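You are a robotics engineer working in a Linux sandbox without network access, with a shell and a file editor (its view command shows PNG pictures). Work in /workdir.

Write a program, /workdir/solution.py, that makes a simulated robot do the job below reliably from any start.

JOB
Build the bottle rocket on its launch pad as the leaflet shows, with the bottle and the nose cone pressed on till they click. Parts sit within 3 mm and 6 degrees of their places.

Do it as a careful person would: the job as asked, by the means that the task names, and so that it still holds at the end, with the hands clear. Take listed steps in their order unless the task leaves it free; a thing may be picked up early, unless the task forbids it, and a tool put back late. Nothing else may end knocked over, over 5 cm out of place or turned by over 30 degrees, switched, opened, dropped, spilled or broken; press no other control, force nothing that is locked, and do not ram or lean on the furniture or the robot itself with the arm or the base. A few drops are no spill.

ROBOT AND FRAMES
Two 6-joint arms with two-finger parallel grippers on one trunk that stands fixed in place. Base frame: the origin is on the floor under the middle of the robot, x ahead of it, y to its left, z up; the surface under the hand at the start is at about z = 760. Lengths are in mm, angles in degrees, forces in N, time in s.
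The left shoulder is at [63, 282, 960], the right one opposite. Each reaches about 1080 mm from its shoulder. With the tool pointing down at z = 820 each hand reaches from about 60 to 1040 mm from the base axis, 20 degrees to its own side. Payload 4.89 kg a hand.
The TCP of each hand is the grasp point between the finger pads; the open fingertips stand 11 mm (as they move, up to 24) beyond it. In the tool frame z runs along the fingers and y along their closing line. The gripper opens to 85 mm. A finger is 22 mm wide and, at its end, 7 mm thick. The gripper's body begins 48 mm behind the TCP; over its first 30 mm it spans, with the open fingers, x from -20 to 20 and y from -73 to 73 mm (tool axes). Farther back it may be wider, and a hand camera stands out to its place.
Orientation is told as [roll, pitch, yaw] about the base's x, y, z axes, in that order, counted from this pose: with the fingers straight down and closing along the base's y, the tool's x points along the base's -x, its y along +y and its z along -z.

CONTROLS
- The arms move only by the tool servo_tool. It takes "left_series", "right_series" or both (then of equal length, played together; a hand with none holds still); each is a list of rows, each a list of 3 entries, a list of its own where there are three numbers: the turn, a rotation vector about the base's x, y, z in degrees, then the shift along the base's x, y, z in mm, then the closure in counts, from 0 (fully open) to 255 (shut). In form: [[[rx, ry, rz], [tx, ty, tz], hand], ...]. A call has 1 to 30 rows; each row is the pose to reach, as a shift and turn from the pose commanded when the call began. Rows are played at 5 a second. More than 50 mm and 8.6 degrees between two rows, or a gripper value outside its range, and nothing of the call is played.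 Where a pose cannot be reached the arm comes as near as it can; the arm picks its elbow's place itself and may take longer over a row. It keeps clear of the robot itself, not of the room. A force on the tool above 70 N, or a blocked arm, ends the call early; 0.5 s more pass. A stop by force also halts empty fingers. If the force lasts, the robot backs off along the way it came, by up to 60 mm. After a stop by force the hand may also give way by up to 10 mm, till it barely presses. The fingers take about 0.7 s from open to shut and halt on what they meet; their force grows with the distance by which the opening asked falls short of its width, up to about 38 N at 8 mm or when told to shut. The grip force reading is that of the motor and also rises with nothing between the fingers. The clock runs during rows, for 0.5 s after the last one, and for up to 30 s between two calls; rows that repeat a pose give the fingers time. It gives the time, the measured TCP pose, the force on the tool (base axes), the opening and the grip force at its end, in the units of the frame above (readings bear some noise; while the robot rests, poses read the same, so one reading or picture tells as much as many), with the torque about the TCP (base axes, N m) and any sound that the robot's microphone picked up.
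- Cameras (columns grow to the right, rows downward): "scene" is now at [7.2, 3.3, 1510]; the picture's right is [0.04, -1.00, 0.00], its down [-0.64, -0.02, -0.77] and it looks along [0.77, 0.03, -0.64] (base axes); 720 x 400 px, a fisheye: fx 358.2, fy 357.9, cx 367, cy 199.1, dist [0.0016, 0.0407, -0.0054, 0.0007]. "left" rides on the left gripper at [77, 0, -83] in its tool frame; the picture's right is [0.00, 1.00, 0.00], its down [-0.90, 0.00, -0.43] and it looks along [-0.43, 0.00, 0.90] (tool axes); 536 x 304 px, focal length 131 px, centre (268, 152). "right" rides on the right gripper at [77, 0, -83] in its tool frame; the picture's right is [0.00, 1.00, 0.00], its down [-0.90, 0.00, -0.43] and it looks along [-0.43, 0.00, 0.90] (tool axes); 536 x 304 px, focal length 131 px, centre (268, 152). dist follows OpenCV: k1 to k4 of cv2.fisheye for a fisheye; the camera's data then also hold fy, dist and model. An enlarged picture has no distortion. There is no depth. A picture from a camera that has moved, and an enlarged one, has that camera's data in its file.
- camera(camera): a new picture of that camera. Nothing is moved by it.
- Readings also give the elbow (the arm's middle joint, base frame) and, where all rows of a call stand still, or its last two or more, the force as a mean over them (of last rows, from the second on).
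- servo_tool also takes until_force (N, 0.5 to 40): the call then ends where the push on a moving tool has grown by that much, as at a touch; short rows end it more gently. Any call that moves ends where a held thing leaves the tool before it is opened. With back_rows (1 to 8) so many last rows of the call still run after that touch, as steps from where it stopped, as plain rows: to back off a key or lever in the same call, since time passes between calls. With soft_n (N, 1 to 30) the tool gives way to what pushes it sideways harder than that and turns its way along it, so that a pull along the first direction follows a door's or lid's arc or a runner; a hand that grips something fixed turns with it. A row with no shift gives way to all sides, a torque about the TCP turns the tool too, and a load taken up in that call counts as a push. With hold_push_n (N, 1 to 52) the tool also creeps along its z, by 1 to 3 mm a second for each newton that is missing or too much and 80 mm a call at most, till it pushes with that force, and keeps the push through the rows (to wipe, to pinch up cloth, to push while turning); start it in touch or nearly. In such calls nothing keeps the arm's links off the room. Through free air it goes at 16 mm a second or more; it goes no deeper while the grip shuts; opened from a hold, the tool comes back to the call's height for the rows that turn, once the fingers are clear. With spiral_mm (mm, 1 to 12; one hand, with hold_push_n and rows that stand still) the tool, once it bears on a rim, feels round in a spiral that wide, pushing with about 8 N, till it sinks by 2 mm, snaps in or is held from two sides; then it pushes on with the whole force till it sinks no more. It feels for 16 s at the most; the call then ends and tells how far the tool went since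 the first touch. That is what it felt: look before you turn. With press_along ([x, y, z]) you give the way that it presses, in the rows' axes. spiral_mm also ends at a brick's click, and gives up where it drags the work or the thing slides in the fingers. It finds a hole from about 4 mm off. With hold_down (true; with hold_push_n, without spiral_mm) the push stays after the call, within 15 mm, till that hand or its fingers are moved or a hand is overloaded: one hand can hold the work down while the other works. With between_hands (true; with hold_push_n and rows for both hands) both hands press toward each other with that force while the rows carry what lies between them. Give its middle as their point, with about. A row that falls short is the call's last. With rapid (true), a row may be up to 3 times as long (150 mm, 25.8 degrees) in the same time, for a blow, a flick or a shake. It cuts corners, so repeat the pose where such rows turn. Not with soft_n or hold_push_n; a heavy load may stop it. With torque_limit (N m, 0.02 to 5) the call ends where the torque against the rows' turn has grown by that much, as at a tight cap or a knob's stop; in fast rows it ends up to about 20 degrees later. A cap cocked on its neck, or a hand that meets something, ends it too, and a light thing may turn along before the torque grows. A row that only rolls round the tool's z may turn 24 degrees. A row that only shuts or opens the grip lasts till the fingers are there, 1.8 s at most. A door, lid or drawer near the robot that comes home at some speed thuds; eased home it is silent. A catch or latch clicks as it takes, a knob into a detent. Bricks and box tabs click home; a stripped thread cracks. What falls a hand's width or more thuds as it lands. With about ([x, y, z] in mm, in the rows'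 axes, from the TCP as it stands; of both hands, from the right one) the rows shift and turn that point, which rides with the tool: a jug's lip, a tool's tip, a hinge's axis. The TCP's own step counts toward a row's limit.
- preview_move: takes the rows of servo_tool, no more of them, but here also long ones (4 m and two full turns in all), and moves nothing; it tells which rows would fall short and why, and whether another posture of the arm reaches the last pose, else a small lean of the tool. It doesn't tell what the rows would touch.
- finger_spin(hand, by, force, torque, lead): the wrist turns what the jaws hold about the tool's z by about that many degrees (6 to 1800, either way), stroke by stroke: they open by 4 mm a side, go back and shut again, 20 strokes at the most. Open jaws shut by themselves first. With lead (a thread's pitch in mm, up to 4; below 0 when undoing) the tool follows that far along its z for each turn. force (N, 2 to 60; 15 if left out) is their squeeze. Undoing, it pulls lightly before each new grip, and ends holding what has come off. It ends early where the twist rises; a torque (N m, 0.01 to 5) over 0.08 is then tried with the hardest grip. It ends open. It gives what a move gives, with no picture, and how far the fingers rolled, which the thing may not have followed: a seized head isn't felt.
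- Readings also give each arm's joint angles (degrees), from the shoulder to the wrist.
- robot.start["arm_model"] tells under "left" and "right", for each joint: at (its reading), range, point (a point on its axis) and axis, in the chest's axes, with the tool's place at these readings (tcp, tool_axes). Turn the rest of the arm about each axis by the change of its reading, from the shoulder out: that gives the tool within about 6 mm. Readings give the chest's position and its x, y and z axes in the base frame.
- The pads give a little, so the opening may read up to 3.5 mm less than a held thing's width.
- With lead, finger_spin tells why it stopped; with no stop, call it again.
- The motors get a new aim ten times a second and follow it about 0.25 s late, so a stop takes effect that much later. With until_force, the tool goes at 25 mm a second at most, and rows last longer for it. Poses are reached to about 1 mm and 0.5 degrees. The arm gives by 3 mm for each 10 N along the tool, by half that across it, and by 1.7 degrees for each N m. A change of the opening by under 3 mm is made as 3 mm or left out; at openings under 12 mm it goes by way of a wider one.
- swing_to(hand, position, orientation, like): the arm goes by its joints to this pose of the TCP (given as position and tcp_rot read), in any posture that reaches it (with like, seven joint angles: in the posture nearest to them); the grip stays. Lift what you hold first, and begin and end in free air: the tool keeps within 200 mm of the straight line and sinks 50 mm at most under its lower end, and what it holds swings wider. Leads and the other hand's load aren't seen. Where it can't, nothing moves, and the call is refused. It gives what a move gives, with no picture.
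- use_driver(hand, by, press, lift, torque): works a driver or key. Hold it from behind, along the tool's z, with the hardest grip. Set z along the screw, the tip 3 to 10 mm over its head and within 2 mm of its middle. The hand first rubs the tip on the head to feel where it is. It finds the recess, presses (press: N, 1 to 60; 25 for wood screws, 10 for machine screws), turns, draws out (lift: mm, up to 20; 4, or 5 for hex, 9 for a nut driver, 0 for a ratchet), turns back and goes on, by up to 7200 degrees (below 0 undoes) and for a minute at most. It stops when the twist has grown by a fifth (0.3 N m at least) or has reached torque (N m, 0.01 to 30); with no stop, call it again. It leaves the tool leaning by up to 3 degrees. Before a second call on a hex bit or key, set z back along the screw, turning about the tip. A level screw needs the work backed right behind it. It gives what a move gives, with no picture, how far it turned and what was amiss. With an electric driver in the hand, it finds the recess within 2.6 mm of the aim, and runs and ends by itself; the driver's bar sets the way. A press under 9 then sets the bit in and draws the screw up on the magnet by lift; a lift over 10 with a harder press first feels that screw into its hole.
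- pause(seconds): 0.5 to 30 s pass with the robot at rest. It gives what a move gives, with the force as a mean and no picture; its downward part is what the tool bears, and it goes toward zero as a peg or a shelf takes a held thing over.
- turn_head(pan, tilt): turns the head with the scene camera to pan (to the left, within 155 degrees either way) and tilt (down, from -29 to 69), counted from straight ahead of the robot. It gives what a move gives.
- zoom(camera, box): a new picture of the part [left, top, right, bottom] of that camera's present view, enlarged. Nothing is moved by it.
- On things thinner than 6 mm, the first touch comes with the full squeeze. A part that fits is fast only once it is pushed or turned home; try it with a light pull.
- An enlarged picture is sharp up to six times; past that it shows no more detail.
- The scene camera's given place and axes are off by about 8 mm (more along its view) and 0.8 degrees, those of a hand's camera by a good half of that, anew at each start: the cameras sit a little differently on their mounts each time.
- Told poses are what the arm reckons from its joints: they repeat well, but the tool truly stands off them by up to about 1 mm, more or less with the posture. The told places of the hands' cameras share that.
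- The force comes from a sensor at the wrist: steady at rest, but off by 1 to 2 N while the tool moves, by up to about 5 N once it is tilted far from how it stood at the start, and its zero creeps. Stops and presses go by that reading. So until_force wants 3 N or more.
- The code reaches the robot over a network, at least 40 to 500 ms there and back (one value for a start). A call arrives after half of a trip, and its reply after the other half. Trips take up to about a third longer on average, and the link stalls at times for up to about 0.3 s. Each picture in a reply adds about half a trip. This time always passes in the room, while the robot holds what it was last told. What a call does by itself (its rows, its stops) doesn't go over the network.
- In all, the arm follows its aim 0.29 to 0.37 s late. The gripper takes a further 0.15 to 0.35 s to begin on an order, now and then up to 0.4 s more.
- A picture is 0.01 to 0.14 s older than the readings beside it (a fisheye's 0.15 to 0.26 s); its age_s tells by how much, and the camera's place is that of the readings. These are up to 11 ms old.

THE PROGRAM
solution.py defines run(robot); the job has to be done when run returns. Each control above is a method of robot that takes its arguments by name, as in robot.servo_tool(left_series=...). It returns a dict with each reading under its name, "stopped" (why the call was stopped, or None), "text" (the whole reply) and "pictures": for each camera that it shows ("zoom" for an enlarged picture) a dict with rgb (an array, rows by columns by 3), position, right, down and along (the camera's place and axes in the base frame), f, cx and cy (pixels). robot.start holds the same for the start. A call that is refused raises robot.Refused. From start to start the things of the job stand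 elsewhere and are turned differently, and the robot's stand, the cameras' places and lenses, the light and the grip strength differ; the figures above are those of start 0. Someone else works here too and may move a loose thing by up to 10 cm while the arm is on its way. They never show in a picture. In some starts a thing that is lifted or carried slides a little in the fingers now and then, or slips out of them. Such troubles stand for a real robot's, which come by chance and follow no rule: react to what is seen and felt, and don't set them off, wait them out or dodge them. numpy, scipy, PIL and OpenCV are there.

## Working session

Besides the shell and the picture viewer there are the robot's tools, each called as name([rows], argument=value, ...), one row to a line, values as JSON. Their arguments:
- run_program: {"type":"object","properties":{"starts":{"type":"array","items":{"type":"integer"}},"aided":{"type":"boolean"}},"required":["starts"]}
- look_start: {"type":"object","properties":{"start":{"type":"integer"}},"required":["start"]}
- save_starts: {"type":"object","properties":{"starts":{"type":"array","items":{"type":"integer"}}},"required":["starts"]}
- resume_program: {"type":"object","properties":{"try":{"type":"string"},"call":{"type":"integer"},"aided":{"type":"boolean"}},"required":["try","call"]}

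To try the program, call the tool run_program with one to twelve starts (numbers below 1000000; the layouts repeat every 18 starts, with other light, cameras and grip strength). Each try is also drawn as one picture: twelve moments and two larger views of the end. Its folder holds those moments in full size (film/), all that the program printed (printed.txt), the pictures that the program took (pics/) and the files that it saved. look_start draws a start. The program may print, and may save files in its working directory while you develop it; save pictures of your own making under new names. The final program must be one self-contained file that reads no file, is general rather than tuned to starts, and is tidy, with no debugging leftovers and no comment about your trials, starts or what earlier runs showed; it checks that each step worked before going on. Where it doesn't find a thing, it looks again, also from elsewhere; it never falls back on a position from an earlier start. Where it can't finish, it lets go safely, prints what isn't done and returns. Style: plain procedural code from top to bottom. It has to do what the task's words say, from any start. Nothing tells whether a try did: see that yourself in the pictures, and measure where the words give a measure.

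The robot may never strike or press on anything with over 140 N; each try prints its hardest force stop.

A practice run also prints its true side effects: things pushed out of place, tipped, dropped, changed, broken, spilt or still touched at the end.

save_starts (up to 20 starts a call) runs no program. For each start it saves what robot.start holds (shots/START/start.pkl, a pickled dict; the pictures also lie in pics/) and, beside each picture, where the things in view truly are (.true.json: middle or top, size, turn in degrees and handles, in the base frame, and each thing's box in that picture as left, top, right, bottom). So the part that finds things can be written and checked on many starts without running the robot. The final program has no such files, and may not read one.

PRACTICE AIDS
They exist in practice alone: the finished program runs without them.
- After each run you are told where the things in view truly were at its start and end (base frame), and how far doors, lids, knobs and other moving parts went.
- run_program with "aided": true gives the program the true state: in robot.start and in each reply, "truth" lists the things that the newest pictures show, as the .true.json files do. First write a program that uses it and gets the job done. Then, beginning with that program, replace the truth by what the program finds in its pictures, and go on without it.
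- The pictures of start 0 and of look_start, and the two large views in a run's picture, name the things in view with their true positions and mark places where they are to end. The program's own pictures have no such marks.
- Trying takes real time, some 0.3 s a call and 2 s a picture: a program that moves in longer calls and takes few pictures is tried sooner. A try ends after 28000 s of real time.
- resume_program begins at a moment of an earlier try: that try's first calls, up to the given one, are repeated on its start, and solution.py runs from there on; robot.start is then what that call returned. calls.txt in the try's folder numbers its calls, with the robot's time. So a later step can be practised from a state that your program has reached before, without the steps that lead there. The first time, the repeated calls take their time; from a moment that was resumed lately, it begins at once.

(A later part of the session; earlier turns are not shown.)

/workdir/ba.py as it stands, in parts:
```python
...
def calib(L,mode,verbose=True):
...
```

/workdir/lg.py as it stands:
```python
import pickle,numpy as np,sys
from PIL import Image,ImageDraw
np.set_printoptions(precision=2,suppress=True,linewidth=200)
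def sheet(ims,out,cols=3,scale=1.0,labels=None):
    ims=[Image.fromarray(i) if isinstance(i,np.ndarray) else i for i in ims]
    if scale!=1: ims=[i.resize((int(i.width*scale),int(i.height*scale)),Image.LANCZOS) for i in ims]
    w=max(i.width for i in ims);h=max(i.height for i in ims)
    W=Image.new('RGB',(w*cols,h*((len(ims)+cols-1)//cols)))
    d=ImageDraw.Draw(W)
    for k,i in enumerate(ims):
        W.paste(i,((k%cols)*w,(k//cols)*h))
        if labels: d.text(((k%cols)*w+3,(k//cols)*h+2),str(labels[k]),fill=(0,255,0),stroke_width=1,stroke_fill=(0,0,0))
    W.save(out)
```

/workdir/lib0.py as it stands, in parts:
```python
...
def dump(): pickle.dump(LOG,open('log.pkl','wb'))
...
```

View /tmp/a.png

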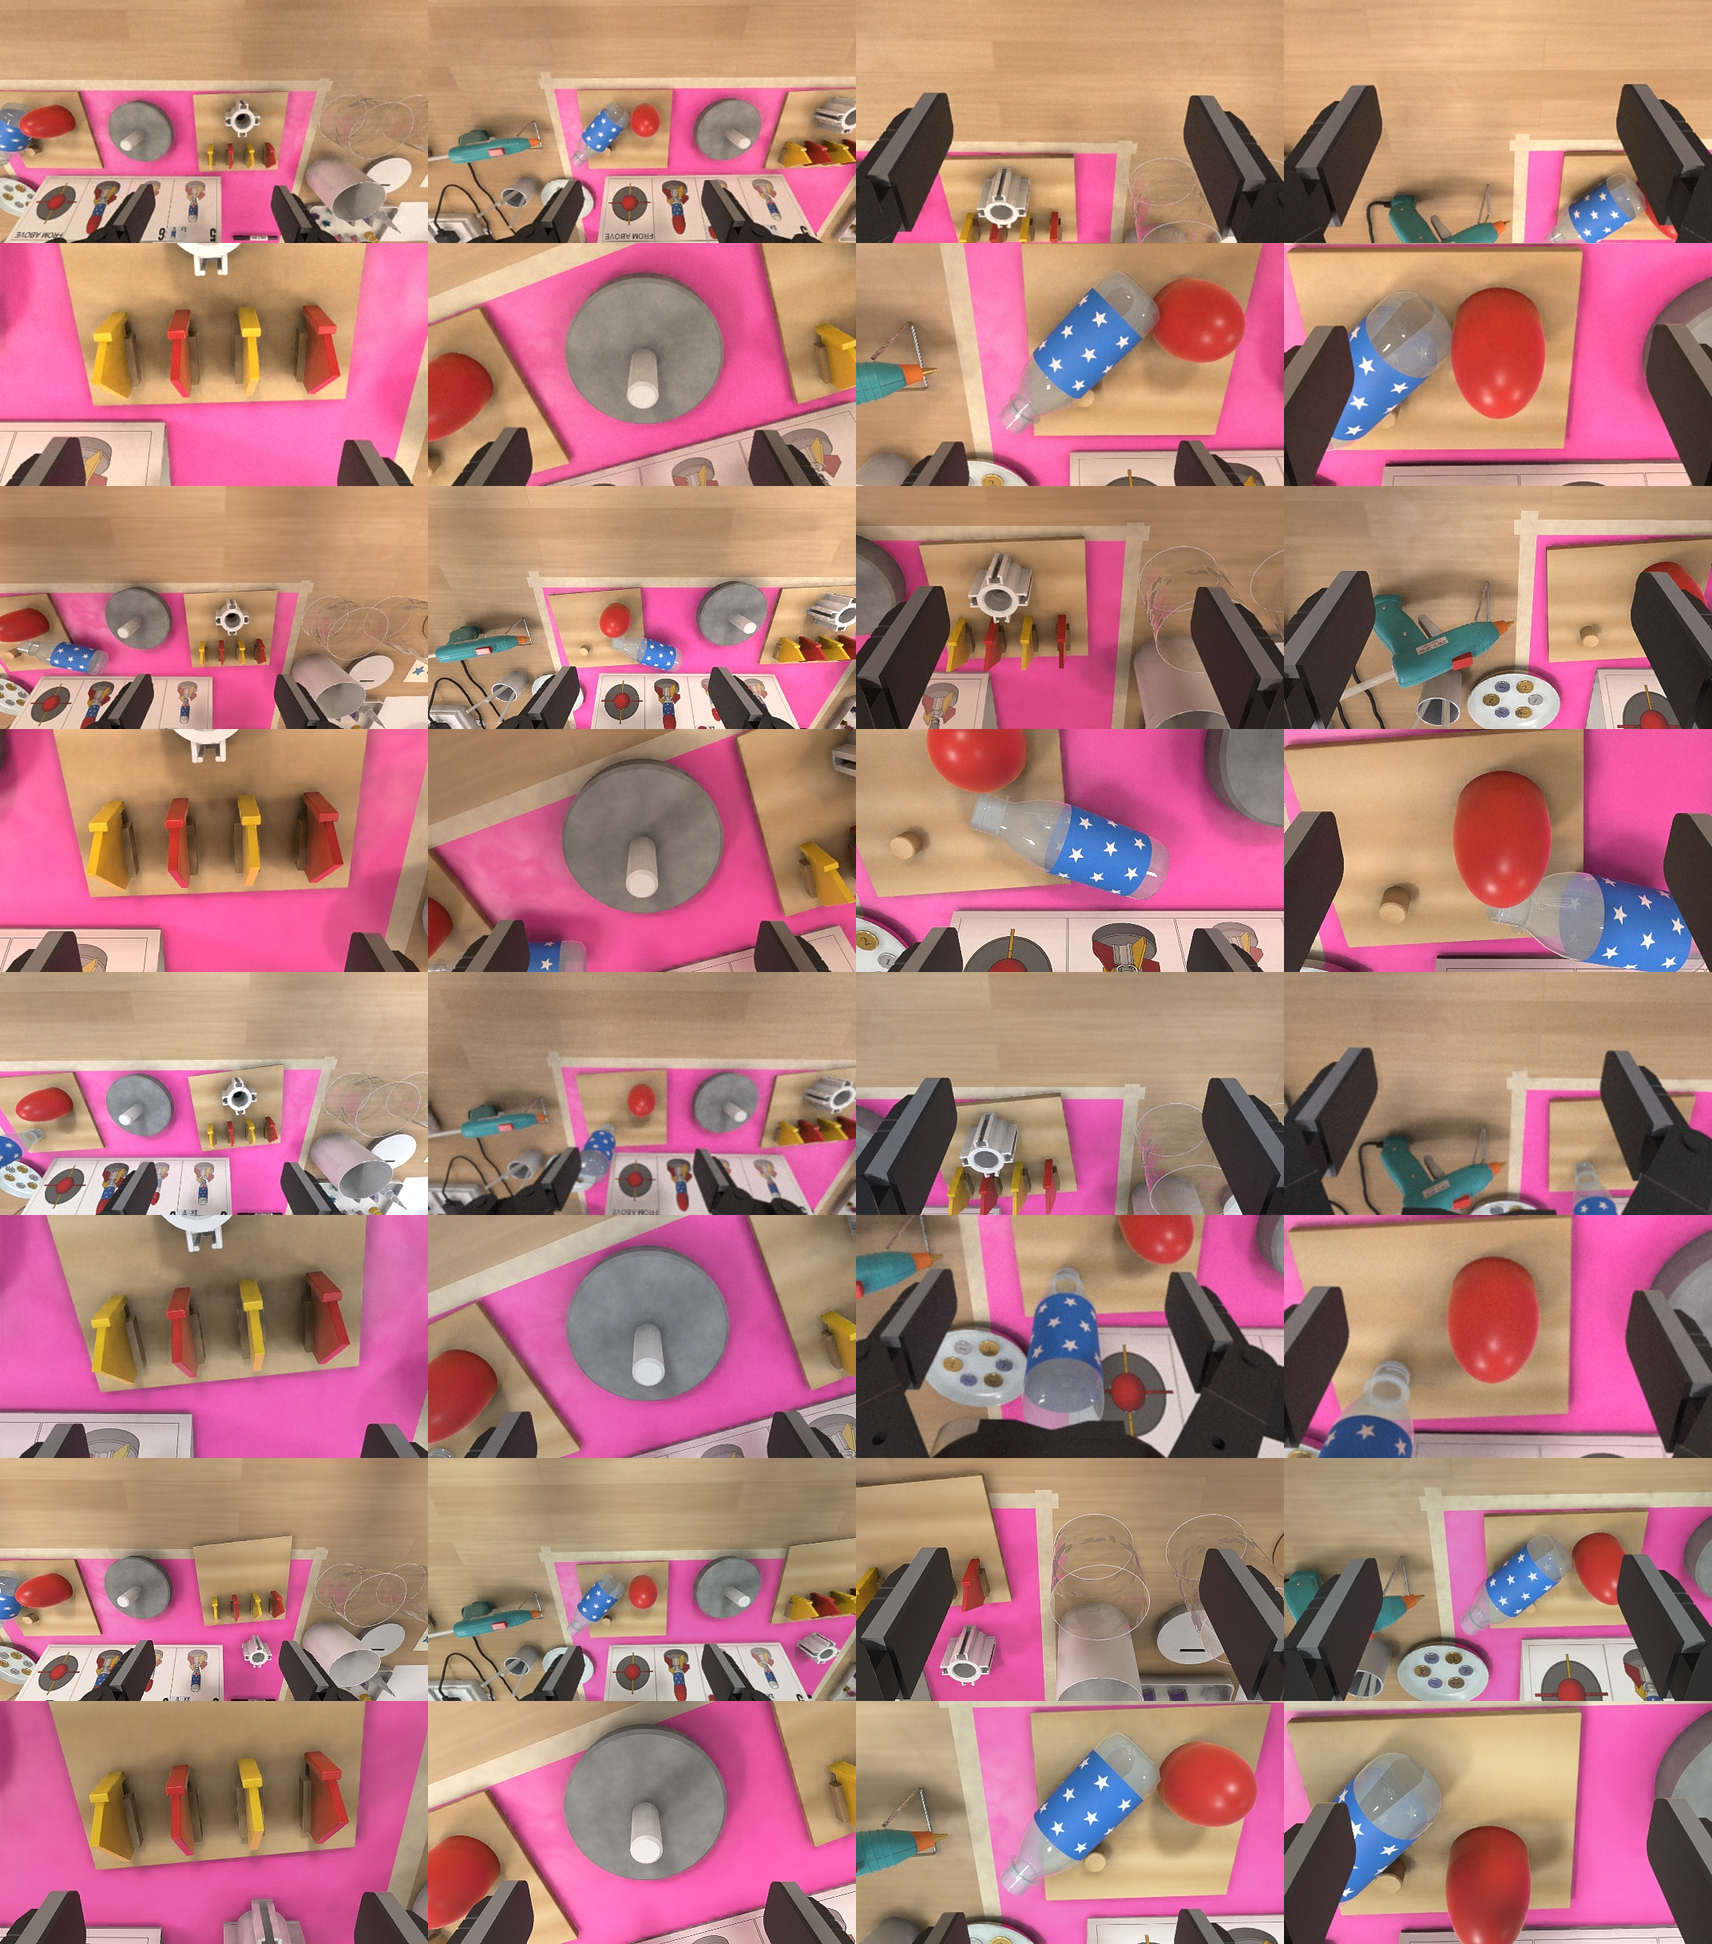

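```bash
mkdir -p /workdir/src; cd /workdir; cat > src/a_head.py <<'E'
"""Build the bottle rocket: collar, two red fins, two yellow fins, bottle, nose cone.

Lengths are in mm, angles in degrees. A pose is a 4 x 4 matrix. Parts are found by
fitting the outlines of their models to the pictures of the hand cameras.
"""
import itertools

import cv2
import numpy as np
from scipy.spatial.transform import Rotation

X, Y, Z = np.eye(3)


# ---------------------------------------------------------------- poses

def shift(x, y=0.0, z=0.0):
    pose = np.eye(4)
    pose[:3, 3] = x if np.ndim(x) else (x, y, z)
    return pose


def turn(axis, angle=1.0):
    pose = np.eye(4)
    pose[:3, :3] = Rotation.from_rotvec(np.asarray(axis, float) * angle, degrees=True).as_matrix()
    return pose


def inv(pose):
    return np.linalg.inv(pose)


def apply(pose, points):
    return np.asarray(points, float) @ pose[:3, :3].T + pose[:3, 3]


def rotvec(pose):
    return Rotation.from_matrix(pose[:3, :3]).as_rotvec(degrees=True)


def norm(v):
    return np.linalg.norm(v, axis=-1)


def heading(v):
    return np.degrees(np.arctan2(v[1], v[0]))


def wrap(angle, period=360.0):
    return (angle + period / 2) % period - period / 2


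def angle_between(a, b):
    return np.degrees(np.arctan2(norm(np.cross(a, b)), np.dot(a, b)))


def pointing(yaw=0.0, lean=0.0):
    """Tool turned by yaw, its fingers leaning from straight down toward that heading."""
    return turn(Z, yaw) @ turn(Y, 180.0 - lean)


E
cat > src/c_vision.py <<'E'
# ---------------------------------------------------------------- pictures

def project(view, points):
    q = apply(inv(view["camera"]), points)
    return q[..., :2] / np.maximum(q[..., 2:], 1.0) * view["f"] + view["centre"]


def on_level(view, pixels, height):
    """Where the rays through these pixels reach that height."""
    q = (np.asarray(pixels, float) - view["centre"]) / view["f"]
    rays = np.concatenate([q, np.ones_like(q[..., :1])], -1) @ view["camera"][:3, :3].T
    eye = view["camera"][:3, 3]
    return eye + rays * (height - eye[2]) / np.minimum(rays[..., 2:], -0.05)


def sample(image, pixels):
    pixels = pixels.astype(np.float32)
    return cv2.remap(image, pixels[..., 0], pixels[..., 1], cv2.INTER_LINEAR,
                     borderMode=cv2.BORDER_REPLICATE)


def tone(view, name):
    """A picture that is high where the named colour is, whatever the exposure."""
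    if name not in view:
        r, g, b = cv2.split(cv2.GaussianBlur(view["rgb"].astype(np.float32), (0, 0), 0.7))
        high, low = np.maximum(np.maximum(r, g), b), np.minimum(np.minimum(r, g), b)
        view[name] = {
            "red": lambda: (r - np.maximum(g, b)) / (r + 20),
            "yellow": lambda: (np.minimum(r, 1.6 * g) - b) / (r + 20),
            "blue": lambda: (b - r) / (b + 20),
            "pink": lambda: (np.minimum(r, b) - g) / (r + 20),
            "teal": lambda: (np.minimum(g, 1.2 * b) - r - 2 * np.maximum(b - g, 0)) / (high + 20),
            "grey": lambda: low / (high + 10),
            "white": lambda: low / np.percentile(low, 99.5),
            "dark": lambda: 1 - high / np.percentile(high, 70),
        }[name]().astype(np.float32)
    return view[name]


def hidden_by_fingers(view, points):
    """Which points lie behind the fingers of the camera's own hand."""
    to_tool = inv(view["tool"])
    eye = apply(to_tool, view["camera"][:3, 3])
    rays = apply(to_tool, points) - eye + 1e-9
    hidden = np.zeros(len(rays), bool)
    half, tip = view["opening"] / 2, fingertip(view["opening"])
    for low, high in (((-12, half + 0.5, -90), (12, half + 7, tip + 1)),
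                      ((-12, half + 5, -90), (12, half + 14, tip - 7)),
                      ((-20, half + 1, -90), (20, half + 32, tip - 35)),
                      ((-30, 0, -150), (30, 75, -50))):
        for side in (1, -1):
            a, b = ((np.multiply(c, (1, side, 1)) - eye) / rays for c in (low, high))
            enter, leave = np.minimum(a, b).max(1), np.maximum(a, b).min(1)
            hidden |= (enter < leave) & (enter < 1) & (leave > 0)
    return hidden


def silhouette(view, pieces, pose):
    mask = np.zeros(view["rgb"].shape[:2], np.uint8)
    for piece in pieces:
        hull = cv2.convexHull((project(view, apply(pose, piece)) * 16).astype(np.int32))
        cv2.fillConvexPoly(mask, hull, 1, shift=4)
    return mask


def outline(view, pieces, pose):
    """Points of the model on its outline in this view, with the outward normals in the picture."""
    points, normals = [], []
    for piece in pieces:
        pixels = project(view, apply(pose, piece))
        a = cv2.convexHull(pixels.astype(np.float32), returnPoints=False).ravel()
        b = np.roll(a, -1)
        sides = pixels[b] - pixels[a]
        lengths = norm(sides) + 1e-9
        ends = np.cumsum(lengths)
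        marks = np.arange(1.0, ends[-1], max(3.0, ends[-1] / 500))
        k = np.searchsorted(ends, marks)
        part = (1 - (ends[k] - marks) / lengths[k])[:, None]
        points.append(piece[a[k]] * (1 - part) + piece[b[k]] * part)
        normals.append(sides[k, ::-1] * (1, -1) / lengths[k, None])
    points, normals = np.vstack(points), np.vstack(normals)
    pixels = project(view, apply(pose, points))
    size = np.array(view["rgb"].shape[1::-1])
    keep = ((pixels > 3) & (pixels < size - 4)).all(1)
    keep &= sample(silhouette(view, pieces, pose), (pixels + 2.5 * normals)[None])[0] == 0
    return points[keep], normals[keep]


def find_edges(image, pixels, normals, reach):
    """For each pixel: how far along its normal the picture falls most steeply, and by how much."""
    steps = np.arange(-reach - 3, reach + 3.01, 0.5)
    profile = sample(image, pixels[:, None] + normals[:, None] * steps[:, None])
    fall = profile[:, :-4] - profile[:, 4:]
    steps = steps[2:-2]
    k = (fall * np.exp(-0.5 * (steps / (reach + 1)) ** 2))[:, 4:-4].argmax(1) + 4
    rows, near = np.arange(len(k))[:, None], k[:, None] + np.arange(-4, 5)
    peak = np.maximum(fall[rows, near] - 0.5 * fall[rows, k[:, None]], 0) + 1e-9
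    drop = profile[rows, k[:, None] - 3] - profile[rows, k[:, None] + 7]
    return (peak * steps[near]).sum(1) / peak.sum(1), drop[:, 0]


def fit(views, layers, pose, spread, reach=4.0, fingers_hide=True):
    """Move a model till its outlines lie on the edges in the views.

    layers are pairs of convex pieces and their colour. spread tells how far the pose may be
    off along and about its own axes; reach is how far edges are sought at first.
    Returns the pose and the share of the outlines that found an edge.
    """
    start, spread = pose, np.asarray(spread, float)
    for reach in np.maximum(reach * np.array([1, 1, 0.6, 0.35, 0.2, 0.1, 0.1]), 0.5):
        rows, gaps, scales, strong = [], [], [], []
        for view, (pieces, colour) in itertools.product(views, layers):
            points, normals = outline(view, pieces, pose)
            if fingers_hide and len(points):
                seen = ~hidden_by_fingers(view, apply(pose, points))
                points, normals = points[seen], normals[seen]
            if len(points) < 5:
                continue
            pixels = project(view, apply(pose, points))
            per_mm = view["f"] / max(np.median(apply(inv(view["camera"]) @ pose, points)[:, 2]), 30)
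            width = max(2.0, np.round(reach * per_mm))
            gap, drop = find_edges(tone(view, colour), pixels, normals, width)
            nudges = [shift(a * 0.01) for a in (X, Y, Z)] + [turn(a, 0.01) for a in (X, Y, Z)]
            rows.append(np.stack([((project(view, apply(pose @ n, points)) - pixels) * normals).sum(1)
                                  for n in nudges], 1) / 0.01)
            gaps.append(gap)
            scales.append(np.full(len(gap), max(0.7, width / 3)))
            strong.append(drop > 0.1)
        if not rows:
            return start, 0.0
        rows, gaps, scales, strong = map(np.concatenate, (rows, gaps, scales, strong))
        moved = inv(start) @ pose
        moved, step = np.r_[moved[:3, 3], rotvec(moved)], np.zeros(6)
        for _ in range(6):
            weight = strong / (1 + ((gaps - rows @ step) / scales) ** 2) / (2 * scales) ** 2
            step = np.linalg.solve((rows.T * weight) @ rows + np.diag(spread ** -2),
                                   (rows.T * weight) @ gaps - moved / spread ** 2)
        pose = pose @ shift(step[:3]) @ turn(step[3:])
    return pose, float(np.mean(strong & (abs(gaps - rows @ step) < 1.5)))


E
cat > src/b_models.py <<'E'
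# ---------------------------------------------------------------- the parts and the gripper

def box(xs, ys, zs):
    return np.array(list(itertools.product(xs, ys, zs)), float)


def lathe(*profile):
    """A round convex body from pairs of radius and height."""
    a = np.linspace(0, 2 * np.pi, 48, endpoint=False)
    return np.vstack([np.c_[r * np.cos(a), r * np.sin(a), np.full(len(a), z)] for r, z in profile])


def four_times(pieces):
    return [apply(turn(Z, a), piece) for a in (0, 90, 180, 270) for piece in pieces]


def fingertip(opening):
    """How far the finger pads reach beyond the TCP."""
    return 21.0 - 11.5 * (opening / 85.0) ** 2.5


MOUNT = shift(77, 0, -83) @ turn(Y, -25.5) @ turn(Z, 90)

E
cat > dev.py <<'E'
import pickle,sys,glob
import numpy as np
from lg import sheet
from PIL import Image
def load(*names):
    for n in names: exec(compile(open(f'/workdir/src/{n}.py').read(),n,'exec'),globals())
load('a_head','b_models','c_vision')
def mkview(l,mount=None):
    c=l['pic']; A=np.array([c['right'],c['down'],c['along']]).T
    U,_,V=np.linalg.svd(A); A=U@V
    tool=np.eye(4); tool[:3,:3]=A@MOUNT[:3,:3].T; tool[:3,3]=l['pose'][0]
    return dict(rgb=c['rgb'],f=c['f'],centre=np.array([c['cx'],c['cy']])-.5,tool=tool,camera=tool@(MOUNT if mount is None else mount),opening=l.get('w',85.))
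def draw(view,layers,pose,k=2,im=None,col=(0,255,0)):
    if im is None: im=cv2.resize(view['rgb'],None,fx=k,fy=k,interpolation=cv2.INTER_CUBIC)
    for pieces,c in layers:
        P,n=outline(view,pieces,pose)
        if not len(P): continue
        hid=hidden_by_fingers(view,apply(pose,P))
        for (u,v),h in zip(project(view,apply(pose,P)),hid):
            cv2.circle(im,(int(round((u+.5)*k-.5)),int(round((v+.5)*k-.5))),0 if k<2 else 1,(0,255,255) if h else col,-1)
    return im
E
cat > t1.py <<'E'
from dev import *
import ba
XB={}
for d in ['004_start15']+[f'005_start{s}' for s in (1,2,4,8)]:
    L=pickle.load(open(f'runs/{d}/log.pkl','rb'))
    for h in('left','right'):
        XB[d,h]=ba.calib([l for l in L if l.get('hand')==h and 'finger' not in l['tag']],'tcp')
pickle.dump(XB,open('xb.pkl','wb'))
print(MOUNT)
E
python3 t1.py | grep -v '^\[ *[0-9]* *[0-9]* *[0-9]* '
```

```text
tcp [-2.12  1.11  6.98 -0.17 -0.03  0.25] 307 med 0.22470953488843629 sd [0.1  0.12 0.17 0.03 0.03 0.04]
tcp [ 2.55 -3.32  1.22  0.12  0.15  0.06] 200 med 0.28138525290265776 sd [0.14 0.21 0.26 0.05 0.03 0.04]
tcp [-0.28 -1.92 -2.14  0.04 -0.05 -0.12] 84 med 0.28326852820399273 sd [0.33 2.02 4.2  0.05 0.08 0.07]
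tcp [-0.65  2.99  1.42  0.25  0.05  0.04] 82 med 0.25714537650434555 sd [0.34 1.94 4.06 0.06 0.07 0.05]
tcp [-0.48 -0.3  -0.22  0.37 -0.1  -0.23] 62 med 0.15010482822418342 sd [0.4  1.72 3.58 0.08 0.1  0.07]
tcp [-2.27  5.6   2.12 -0.08 -0.03 -0.17] 79 med 0.21962765758043748 sd [0.25 2.2  4.63 0.06 0.05 0.04]
tcp [-2.12 -0.1  -1.66  0.26 -0.52  0.21] 61 med 0.19973562228097438 sd [0.3  1.89 3.83 0.07 0.08 0.07]
tcp [-2.74  1.85  0.8   0.14 -0.03 -0.29] 13 med 0.08355978796540274 sd [1.85 3.56 3.97 0.24 0.32 0.25]
tcp [-2.03  3.37  1.35  0.   -0.09 -0.37] 31 med 0.19110699063853834 sd [0.77 1.97 4.1  0.1  0.22 0.07]
tcp [-0.98 -2.61 -0.99 -0.33  0.22  0.63] 61 med 0.20196767473059532 sd [0.38 1.92 3.9  0.09 0.07 0.11]
[[  0.    -0.9   -0.43  77.  ]
 [  1.     0.     0.     0.  ]
 [  0.    -0.43   0.9  -83.  ]
 [  0.     0.     0.     1.  ]]
```

```bash
cd /workdir; cat > t2.py <<'E'
from dev import *
XB=pickle.load(open('xb.pkl','rb'))
def off(x): return shift(x[:3])@turn(x[3:])
L=pickle.load(open('runs/004_start15/log.pkl','rb'))
ims=[]
for i,w in((18,85.3),(20,18.4)):
    L[i]['w']=w
    v=mkview(L[i],MOUNT@off(XB['004_start15','left']))
    tip=fingertip(w)
    pads=[box((-11,11),(s*w/2,s*(w/2+5.6)),(tip-34,tip)) for s in(1,-1)]
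    im=cv2.resize((255*(v['rgb']/255.)**.6).astype(np.uint8),None,fx=3,fy=3,interpolation=cv2.INTER_CUBIC)
    for p in pads:
        for u,q in project(v,apply(v['tool'],p)): cv2.circle(im,(int((u+.5)*3),int((q+.5)*3)),3,(0,255,0),-1)
    ims.append(im[:700])
sheet(ims,'/tmp/a.png',1)
E
python3 t2.py
```

```text
(no output)
```

View /tmp/a.png

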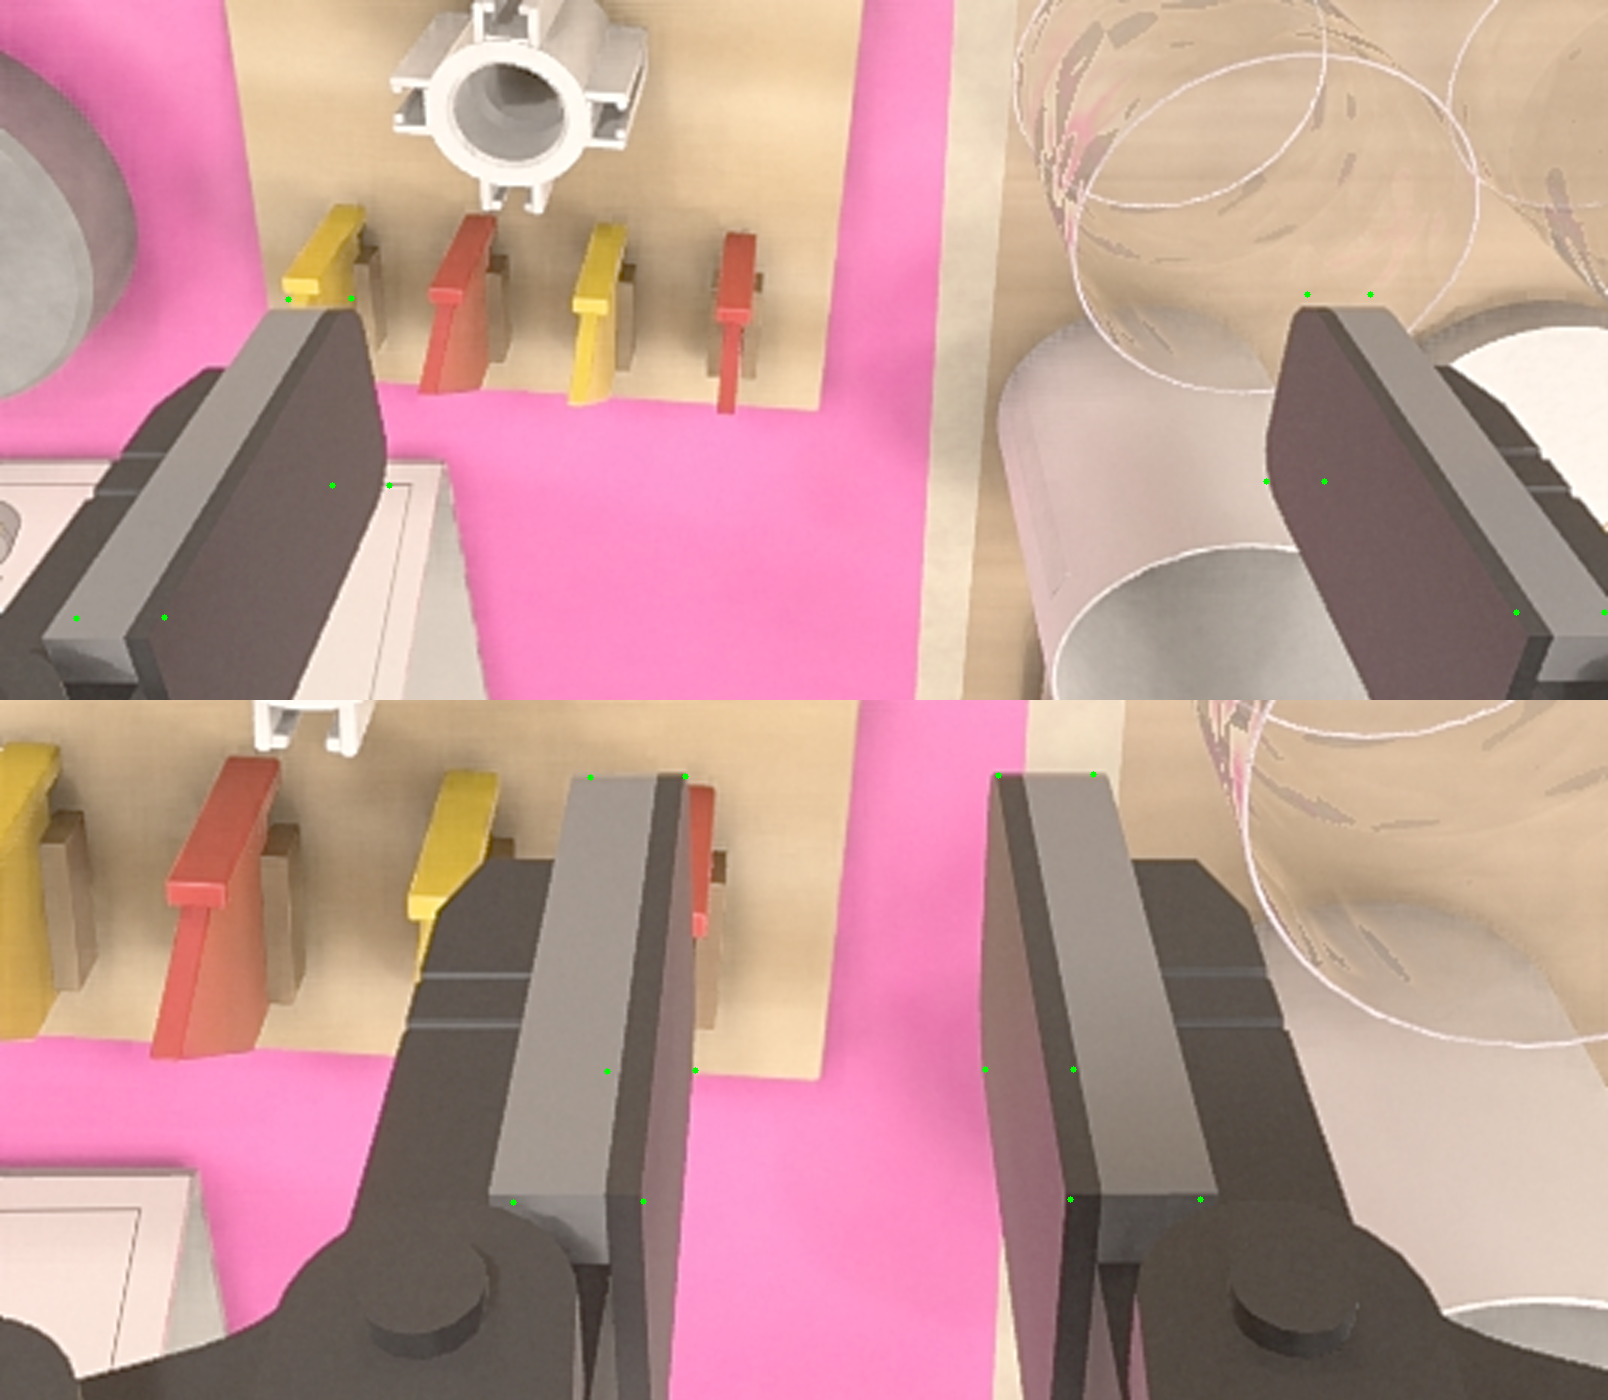

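```bash
cd /workdir; cat > t3.py <<'E'
# joint fit of camera mount, object poses and model dimensions from edge measurements (offline tool)
from dev import *
from scipy.optimize import least_squares
import ba
np.set_printoptions(precision=2,suppress=True,linewidth=200)
XB=pickle.load(open('xb.pkl','rb'))
def off(x): return shift(x[:3])@turn(x[3:])
def collar(m):
    R,zr,xo,yi,yo,xl,yl=m
    top=[lathe((R,45))]+four_times([box((19,xo),(s*yi,s*yo),(zr,)) for s in(1,-1)]+[box((xl,xo),(s*yl,s*yo),(zr,)) for s in(1,-1)]+[box((19,21),(-yo,yo),(zr,))])
    return [(top,'white')]
def pad(m):
    zt,ch,rt=m
    return [([lathe((62,0),(62,zt-ch),(62-ch,zt)),lathe((10,zt),(10,83),(8,85))],'grey'),([lathe((rt,85))],'white')]
def fin(m,c='yellow'):
    x0,x1,hs,ht,zs,xp,zp,x2,z2=m
    return [([box((x0,x1),(-hs,hs),(0,zs)),np.array([(x,y,z) for x,z in((x1-1,3),(x1-.5,zs),(xp,zp),(x2,z2),(x2,0)) for y in(-ht,ht)])],c)]
def fingers(m,w):
    hw,th,rc,t85,t18,o85,o18,bx,by,bt,bc=m
    tip,o=(t85,o85) if w>50 else (t18,o18); h=w/2+o; P=[]
    a=np.radians([0,22,45,68,90])
    for s in(1,-1):
        P.append(np.array([(e*x,s*y,z) for x,z in list(zip(hw-rc+rc*np.cos(a),tip-rc+rc*np.sin(a)))+[(hw,tip-60)] for y in(h,h+th) for e in(1,-1)]))
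        P.append(np.array([(x,s*(h+y),tip-z) for y,z in((3,bt),(by-1.6,bt),(by,bt+bc),(by,60),(3,60)) for x in(bx,-bx)]))
    return [(P,'dark')]
def measure(view,fn,m,pose,reach,zmin=None):
    """returns closure-free data: (layer, piece weights) via finite differences of model points"""
    out=[]
    base=fn(m)
    for li,(pieces,c) in enumerate(base):
        P,n=outline(view,pieces,pose)
        if not len(P): continue
        if zmin is None: k=~hidden_by_fingers(view,apply(pose,P))
        else: k=P[:,2]>zmin
        P,n=P[k],n[k]
        if not len(P): continue
        uv=project(view,apply(pose,P)); gap,drop=find_edges(tone(view,c),uv,n,reach)
        k=drop>.1; P,n,uv=P[k],n[k],(uv+n*gap[:,None])[k]
        V=np.vstack(pieces); pairs=[];o=0
        for pc in pieces:
            a=cv2.convexHull(project(view,apply(pose,pc)).astype(np.float32),returnPoints=False).ravel()+o
            pairs+=list(zip(a,np.roll(a,-1))); o+=len(pc)
        pairs=np.array(pairs); A,B=V[pairs[:,0]],V[pairs[:,1]]
        t=np.clip(((P[:,None]-A)*(B-A)).sum(-1)/(((B-A)**2).sum(-1)+1e-12),0,1)
        j=norm(P[:,None]-A-t[...,None]*(B-A)).argmin(1); t=t[np.arange(len(P)),j][:,None]
        out.append((li,pairs[j],t,n,uv))
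    return out
def resid(view,model,pose,data):
    r=[np.zeros(0)]
    for li,pr,t,n,uv in data:
        V=np.vstack(model[li][0]); P=V[pr[:,0]]*(1-t)+V[pr[:,1]]*t
        r.append(((project(view,apply(pose,P))-uv)*n).sum(1))
    return np.concatenate(r)
if __name__=='__main__':
    items=[]; par={}; sig={}
    def P(k,v,s): par[k]=np.array(v,float); sig[k]=np.array(s,float)*np.ones(len(v))
    P('collar',[20.5,44,29.2,5.4,7.9,26.7,3],.5); P('pad',[28.5,2.5,8],[1.5,.5,.5]); P('fin',[-26.5,-21.7,4.9,2.3,40,-7,62,26.5,21],[.05,.5,.5,.5,1,1,.3,.5,1])
    P('fingers',[11,6.5,4,11,23.5,0,0,9,12,9,4],[.1,.5,1,1,1,.5,.5,2,1,2,1])
    for d in ['004_start15']+[f'005_start{s}' for s in (1,2,4,8)]:
        L=pickle.load(open(f'runs/{d}/log.pkl','rb')); T=[t for l in L for t in (l.get('truth') or [])]
        def tr(n): return [t for t in T if t['name']==n]
        for h in('left','right'): P((d,h),XB[d,h],[4,4,4,.5,.5,.5])
        t=tr('fin collar')[0]; P((d,'collar'),[*t['centre'][:2],t['foot_top_z'][0],t['yaw']],[1,1,.3,1])
        t=tr('launch pad')[0]; P((d,'pad'),[*t['centre'][:2],760,0],[1,1,.3,.001])
        F=sorted({(t['centre'][1],t['centre'][0],t['yaw']) for t in tr('rocket fin')})
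        for i,f in enumerate(F): P((d,'fin',i),[f[1],f[0],769,f[2]],[1,1,.3,1])
        for i,l in enumerate(L):
            if 'hand' not in l: continue
            if d=='004_start15' and l['tag'] in('finger0','finger200'): l['w']={'finger0':85.3,'finger200':18.4}[l['tag']]; l['tag']='finger'
            h=l['hand']; v=mkview(l)
            if l['tag']=='finger': items.append((v,(d,h),'fingers',None,(lambda m,w=l['w']:fingers(m,w)))); continue
            if l['tag'] not in('collar','pad','fin','fins') or (l['tag']=='collar' and v['f']<600): continue
            P((d,'v',i),[0]*6,[.25,.25,.25,.04,.04,.04]); v['key']=(d,'v',i)
            if l['tag']=='collar': items.append((v,(d,h),'collar',(d,'collar'),collar))
            elif l['tag']=='pad': items.append((v,(d,h),'pad',(d,'pad'),pad))
            else:
                for j in range(4 if l['tag']=='fins' else 1): items.append((v,(d,h),'fin',(d,'fin',j),(lambda m,j=j:fin(m,['yellow','red'][j%2]))))
    keys=list(par); ix={};o=0
    for k in keys: ix[k]=np.arange(o,o+len(par[k])); o+=len(par[k])
    x0=np.concatenate([par[k] for k in keys]); s0=np.concatenate([sig[k] for k in keys]); x=x0.copy()
    def setup(it,x):
        v,ck,mk,ok,fn=it
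        v['camera']=v['tool']@MOUNT@off(x[ix[ck]])
        if ok is None: return v['tool']
        v['camera']=v['camera']@off(x[ix[v['key']]]); q=x[ix[ok]]
        return shift(q[:3])@turn(Z,q[3])
    for reach in (16,16,12,8,6,4,3,2,2,2):
        H=np.diag(s0**-2.); g=(x0-x)/s0**2; st={}
        for it in items:
            v,ck,mk,ok,fn=it; pose=setup(it,x)
            if mk!='fingers' and reach>10: continue
            data=measure(v,fn,x[ix[mk]],pose,reach,None if ok else (-14 if v['opening']>50 else -3))
            f=lambda x:resid(v,fn(x[ix[mk]]),setup(it,x),data)
            r=f(x); 
            if len(r)<10: continue
            I=np.concatenate([ix[k] for k in (ck,mk,ok,v.get('key')) if k is not None]); J=[]
            for i in I: y=x.copy(); y[i]+=.01; J.append((f(y)-r)/.01)
            J=np.array(J).T; sc=max(.6,reach/3); w=1/(1+(r/sc)**2)/(3*sc)**2
            H[np.ix_(I,I)]+=(J.T*w)@J; g[I]-=(J.T*w)@r; st.setdefault(mk,[]).append(np.median(abs(r)))
        x=x+np.linalg.solve(H,g); print(reach,{k:round(float(np.mean(v)),2) for k,v in st.items()})
    sd=np.sqrt(np.diag(np.linalg.inv(H)))
    for k in keys:
        if isinstance(k,str): print(k,x[ix[k]])
        elif k[1] in('left','right'): print(k,x[ix[k]],XB[k],sd[ix[k]])
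        elif k[1]!='v' and k[-1] not in(1,2): print(k,x[ix[k]]-par[k])
    pickle.dump({k:x[ix[k]] for k in keys},open('joint.pkl','wb'))
    ims=[]
    for j in (0,6,9,11,12,13,15,18,20,24,25,29):
        it=items[j]; pose=setup(it,x); ims.append(draw(it[0],it[4](x[ix[it[2]]]),pose,1))
    sheet(ims,'/tmp/a.png',3)
E
python3 t3.py
```

```text
16 {'fingers': 3.57}
16 {'fingers': 1.89}
12 {'fingers': 0.9}
8 {'collar': 1.52, 'fin': 2.01, 'pad': 1.36, 'fingers': 0.6}
6 {'collar': 0.38, 'fin': 0.93, 'pad': 0.69, 'fingers': 0.46}
4 {'collar': 0.33, 'fin': 0.6, 'pad': 0.57, 'fingers': 0.39}
3 {'collar': 0.3, 'fin': 0.43, 'pad': 0.5, 'fingers': 0.38}
2 {'collar': 0.26, 'fin': 0.36, 'pad': 0.39, 'fingers': 0.33}
2 {'collar': 0.24, 'fin': 0.32, 'pad': 0.38, 'fingers': 0.32}
2 {'collar': 0.23, 'fin': 0.32, 'pad': 0.38, 'fingers': 0.34}
collar [20.6  43.45 29.33  5.43  7.88 26.95  3.06]
pad [28.92  2.74  8.13]
fin [-26.48 -21.73   4.71   2.37  40.39  -8.12  61.94  25.79  20.12]
fingers [10.95  6.58  4.74 11.14 24.55  0.12  0.05  6.88 13.56  6.4   5.27]
('004_start15', 'left') [-2.11  1.2   6.8  -0.1   0.01  0.11] [-2.12  1.11  6.98 -0.17 -0.03  0.25] [0.16 0.23 0.19 0.08 0.07 0.06]
('004_start15', 'right') [ 2.36 -3.    0.73  0.23  0.18  0.07] [ 2.55 -3.32  1.22  0.12  0.15  0.06] [1.52 1.29 0.57 0.27 0.33 0.44]
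('004_start15', 'collar') [-0.66  0.1   0.04  0.45]
('004_start15', 'pad') [-0.09 -0.25  0.02  0.  ]
('004_start15', 'fin', 0) [0.24 0.71 0.15 0.25]
('004_start15', 'fin', 3) [0. 0. 0. 0.]
('005_start1', 'left') [ 1.56 -0.98 -2.58  0.11 -0.54 -0.46] [-0.28 -1.92 -2.14  0.04 -0.05 -0.12] [0.2  0.27 0.21 0.1  0.09 0.06]
('005_start1', 'right') [-0.54  2.27 -0.16 -0.05  0.09  0.23] [-0.65  2.99  1.42  0.25  0.05  0.04] [0.26 0.33 0.24 0.14 0.12 0.07]
('005_start1', 'collar') [ 0.1   0.6  -0.14  0.11]
('005_start1', 'pad') [ 0.73  0.38 -0.12  0.  ]
('005_start1', 'fin', 0) [ 0.16 -0.17 -0.03 -0.36]
('005_start1', 'fin', 3) [-0.13  0.42 -0.04  0.59]
('005_start2', 'left') [ 0.38 -1.51  2.3   0.43 -0.25 -0.14] [-0.48 -0.3  -0.22  0.37 -0.1  -0.23] [0.19 0.26 0.2  0.1  0.08 0.06]
('005_start2', 'right') [-1.37  3.6   9.57 -0.09 -0.23 -0.22] [-2.27  5.6   2.12 -0.08 -0.03 -0.17] [0.21 0.31 0.22 0.14 0.1  0.06]
('005_start2', 'collar') [-0.01 -0.52  0.05 -0.43]
('005_start2', 'pad') [-0.38 -0.05  0.09 -0.  ]
('005_start2', 'fin', 0) [ 0.5  -0.5   0.   -0.61]
('005_start2', 'fin', 3) [0.23 0.41 0.01 0.25]
('005_start4', 'left') [-2.16 -3.08  4.44  0.29 -0.48  0.09] [-2.12 -0.1  -1.66  0.26 -0.52  0.21] [0.18 0.26 0.2  0.1  0.08 0.06]
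('005_start4', 'right') [-3.63 -1.67  1.71 -0.76  0.86 -0.67] [-2.74  1.85  0.8   0.14 -0.03 -0.29] [0.44 0.45 0.44 0.2  0.2  0.19]
('005_start4', 'collar') [-0.21 -0.26 -0.03  0.09]
('005_start4', 'pad') [ 0.37 -0.3  -0.16 -0.  ]
('005_start4', 'fin', 0) [ 0.52 -0.23  0.   -0.2 ]
('005_start4', 'fin', 3) [-0.11 -0.29 -0.04  0.53]
('005_start8', 'left') [-2.75  1.58  4.78  0.02  0.13 -0.27] [-2.03  3.37  1.35  0.   -0.09 -0.37] [0.18 0.25 0.2  0.1  0.08 0.06]
('005_start8', 'right') [-0.31 -3.18 -0.39 -0.48  0.06  0.78] [-0.98 -2.61 -0.99 -0.33  0.22  0.63] [0.24 0.34 0.24 0.15 0.1  0.06]
('005_start8', 'collar') [ 0.14  0.45  0.34 -0.13]
('005_start8', 'pad') [-0.01  0.52  0.02  0.  ]
('005_start8', 'fin', 0) [ 1.05  0.02  0.03 -0.13]
('005_start8', 'fin', 3) [0.95 0.32 0.04 0.61]
```

View /tmp/a.png

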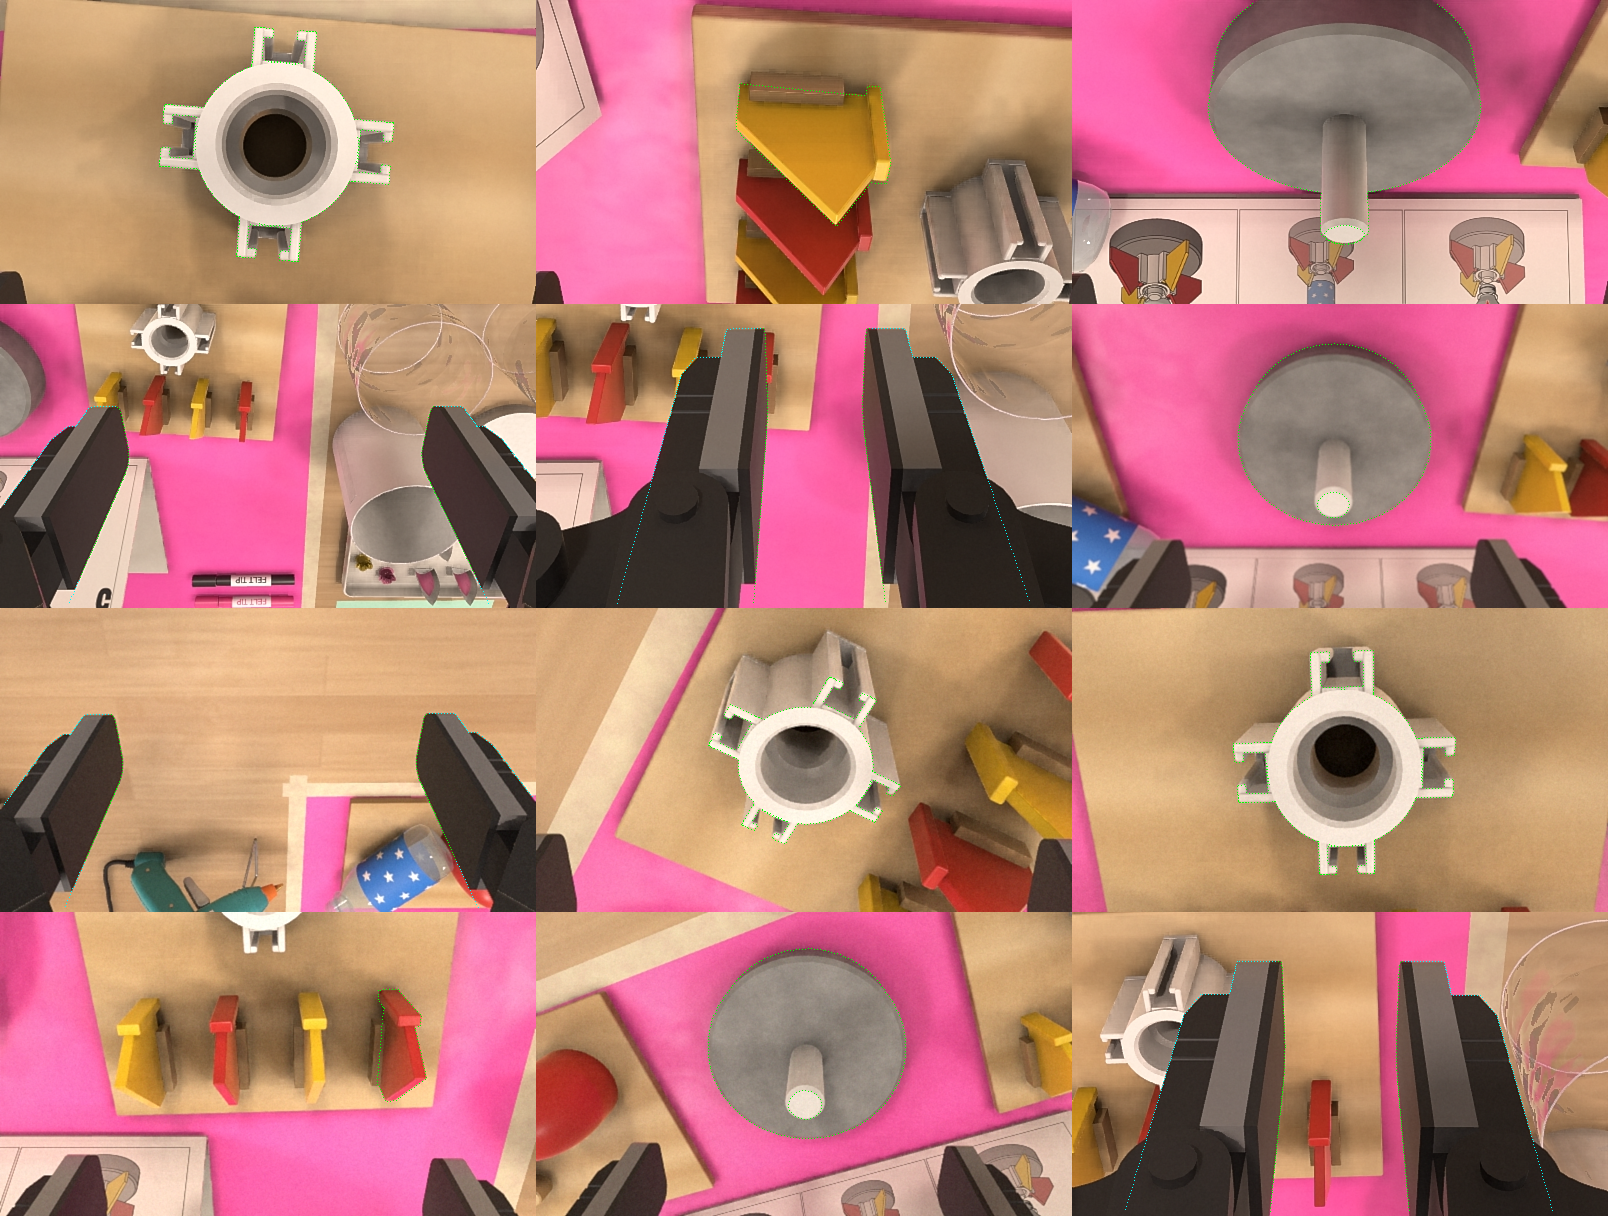

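```bash
cd /workdir; cat > t4.py <<'E'
from t3 import *
J=pickle.load(open('joint.pkl','rb'))
def clipped(w):
    hw,th,rc,t85,t18,o85,o18,bx,by,bt,bc=J['fingers']
    P=fingers(J['fingers'],w)[0][0]
    return [apply(inv(MOUNT),np.c_[p[:,:2],np.maximum(p[:,2],(t85 if w>50 else t18)-36)]) for p in P]
for d in [f'005_start{s}' for s in (1,2,4,8)]:
    L=pickle.load(open(f'runs/{d}/log.pkl','rb'))
    for h in('left','right'):
        for l in L:
            if l['tag']=='finger' and l['hand']==h:
                v=mkview(l); p,q=fit([v],[(clipped(l['w']),'dark')],v['camera'],(3,3,5,.35,.35,.35),8,False)
                p,q=fit([v],[(clipped(l['w']),'dark')],v['camera'],(3,3,5,.35,.35,.35),8,False)
                M=inv(inv(v['camera'])@p); G=off(J[d,h]); E=lambda z:apply(M,[0,0,z])-apply(G,[0,0,z])
                print(d,h,l['w'],round(q,2),M[:3,3],rotvec(M),'err',E(120),E(200))
E
python3 t4.py
```

```text
005_start1 left 85.0 0.79 [ 1.03 -1.08 -2.54] [ 0.07 -0.31 -0.5 ] err [-0.05 -0.02  0.04] [0.28 0.03 0.04]
005_start1 left 17.9 0.77 [ 1.41 -1.13 -2.24] [ 0.03 -0.45 -0.41] err [0.03 0.02 0.34] [0.16 0.14 0.34]
005_start1 right 85.0 0.8 [-0.38  2.22 -0.32] [-0.06  0.02  0.23] err [ 0.02 -0.04 -0.16] [-0.08 -0.03 -0.16]
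005_start1 right 17.9 0.7 [-0.55  2.05  0.79] [-0.16  0.08  0.18] err [-0.03  0.02  0.95] [-0.04  0.18  0.95]
005_start2 left 85.2 0.9 [ 0.27 -1.92  2.4 ] [ 0.21 -0.21 -0.16] err [-0.02  0.04  0.11] [0.03 0.34 0.11]
005_start2 left 18.5 0.85 [ 0.47 -2.06  2.62] [ 0.14 -0.29 -0.12] err [0.02 0.04 0.33] [-0.03  0.44  0.33]
005_start2 right 85.2 0.81 [-1.59  3.61  9.42] [-0.08 -0.1  -0.21] err [ 0.04 -0.   -0.15] [ 0.22 -0.01 -0.15]
005_start2 right 18.8 0.69 [-1.53  3.76  9.71] [-0.   -0.14 -0.16] err [ 0.04 -0.01  0.14] [ 0.17 -0.13  0.14]
005_start4 left 85.2 1.0 [-2.65 -3.26  4.66] [ 0.18 -0.29 -0.01] err [-0.1   0.04  0.22] [0.17 0.19 0.22]
005_start4 left 18.0 0.91 [-2.32 -3.31  4.43] [ 0.18 -0.41  0.05] err [-0.02 -0.01 -0.01] [ 0.08  0.15 -0.01]
005_start4 right 85.2 0.76 [ 3.5   3.62 -7.07] [-0.1  -0.13 -0.67] err [ 5.04  3.92 -8.75] [ 3.64  3.   -8.74]
005_start4 right 18.0 0.7 [ 3.55  3.47 -6.71] [-0.17 -0.15 -0.52] err [ 5.06  3.91 -8.4 ] [ 3.65  3.09 -8.38]
005_start8 left 85.1 0.82 [-2.47  1.47  4.89] [-0.05  0.02 -0.21] err [0.04 0.03 0.11] [-0.11  0.13  0.11]
005_start8 left 18.4 0.77 [-2.56  1.57  4.4 ] [ 0.03  0.06 -0.18] err [ 0.04 -0.03 -0.39] [-0.06 -0.04 -0.39]
005_start8 right 85.1 0.78 [-0.56 -2.4  -0.61] [-0.07  0.14  0.71] err [-0.07 -0.09 -0.22] [ 0.05 -0.66 -0.22]
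005_start8 right 18.7 0.81 [-0.59 -2.16 -0.87] [0.02 0.14 0.61] err [-0.11 -0.04 -0.48] [ 0.01 -0.74 -0.47]
```

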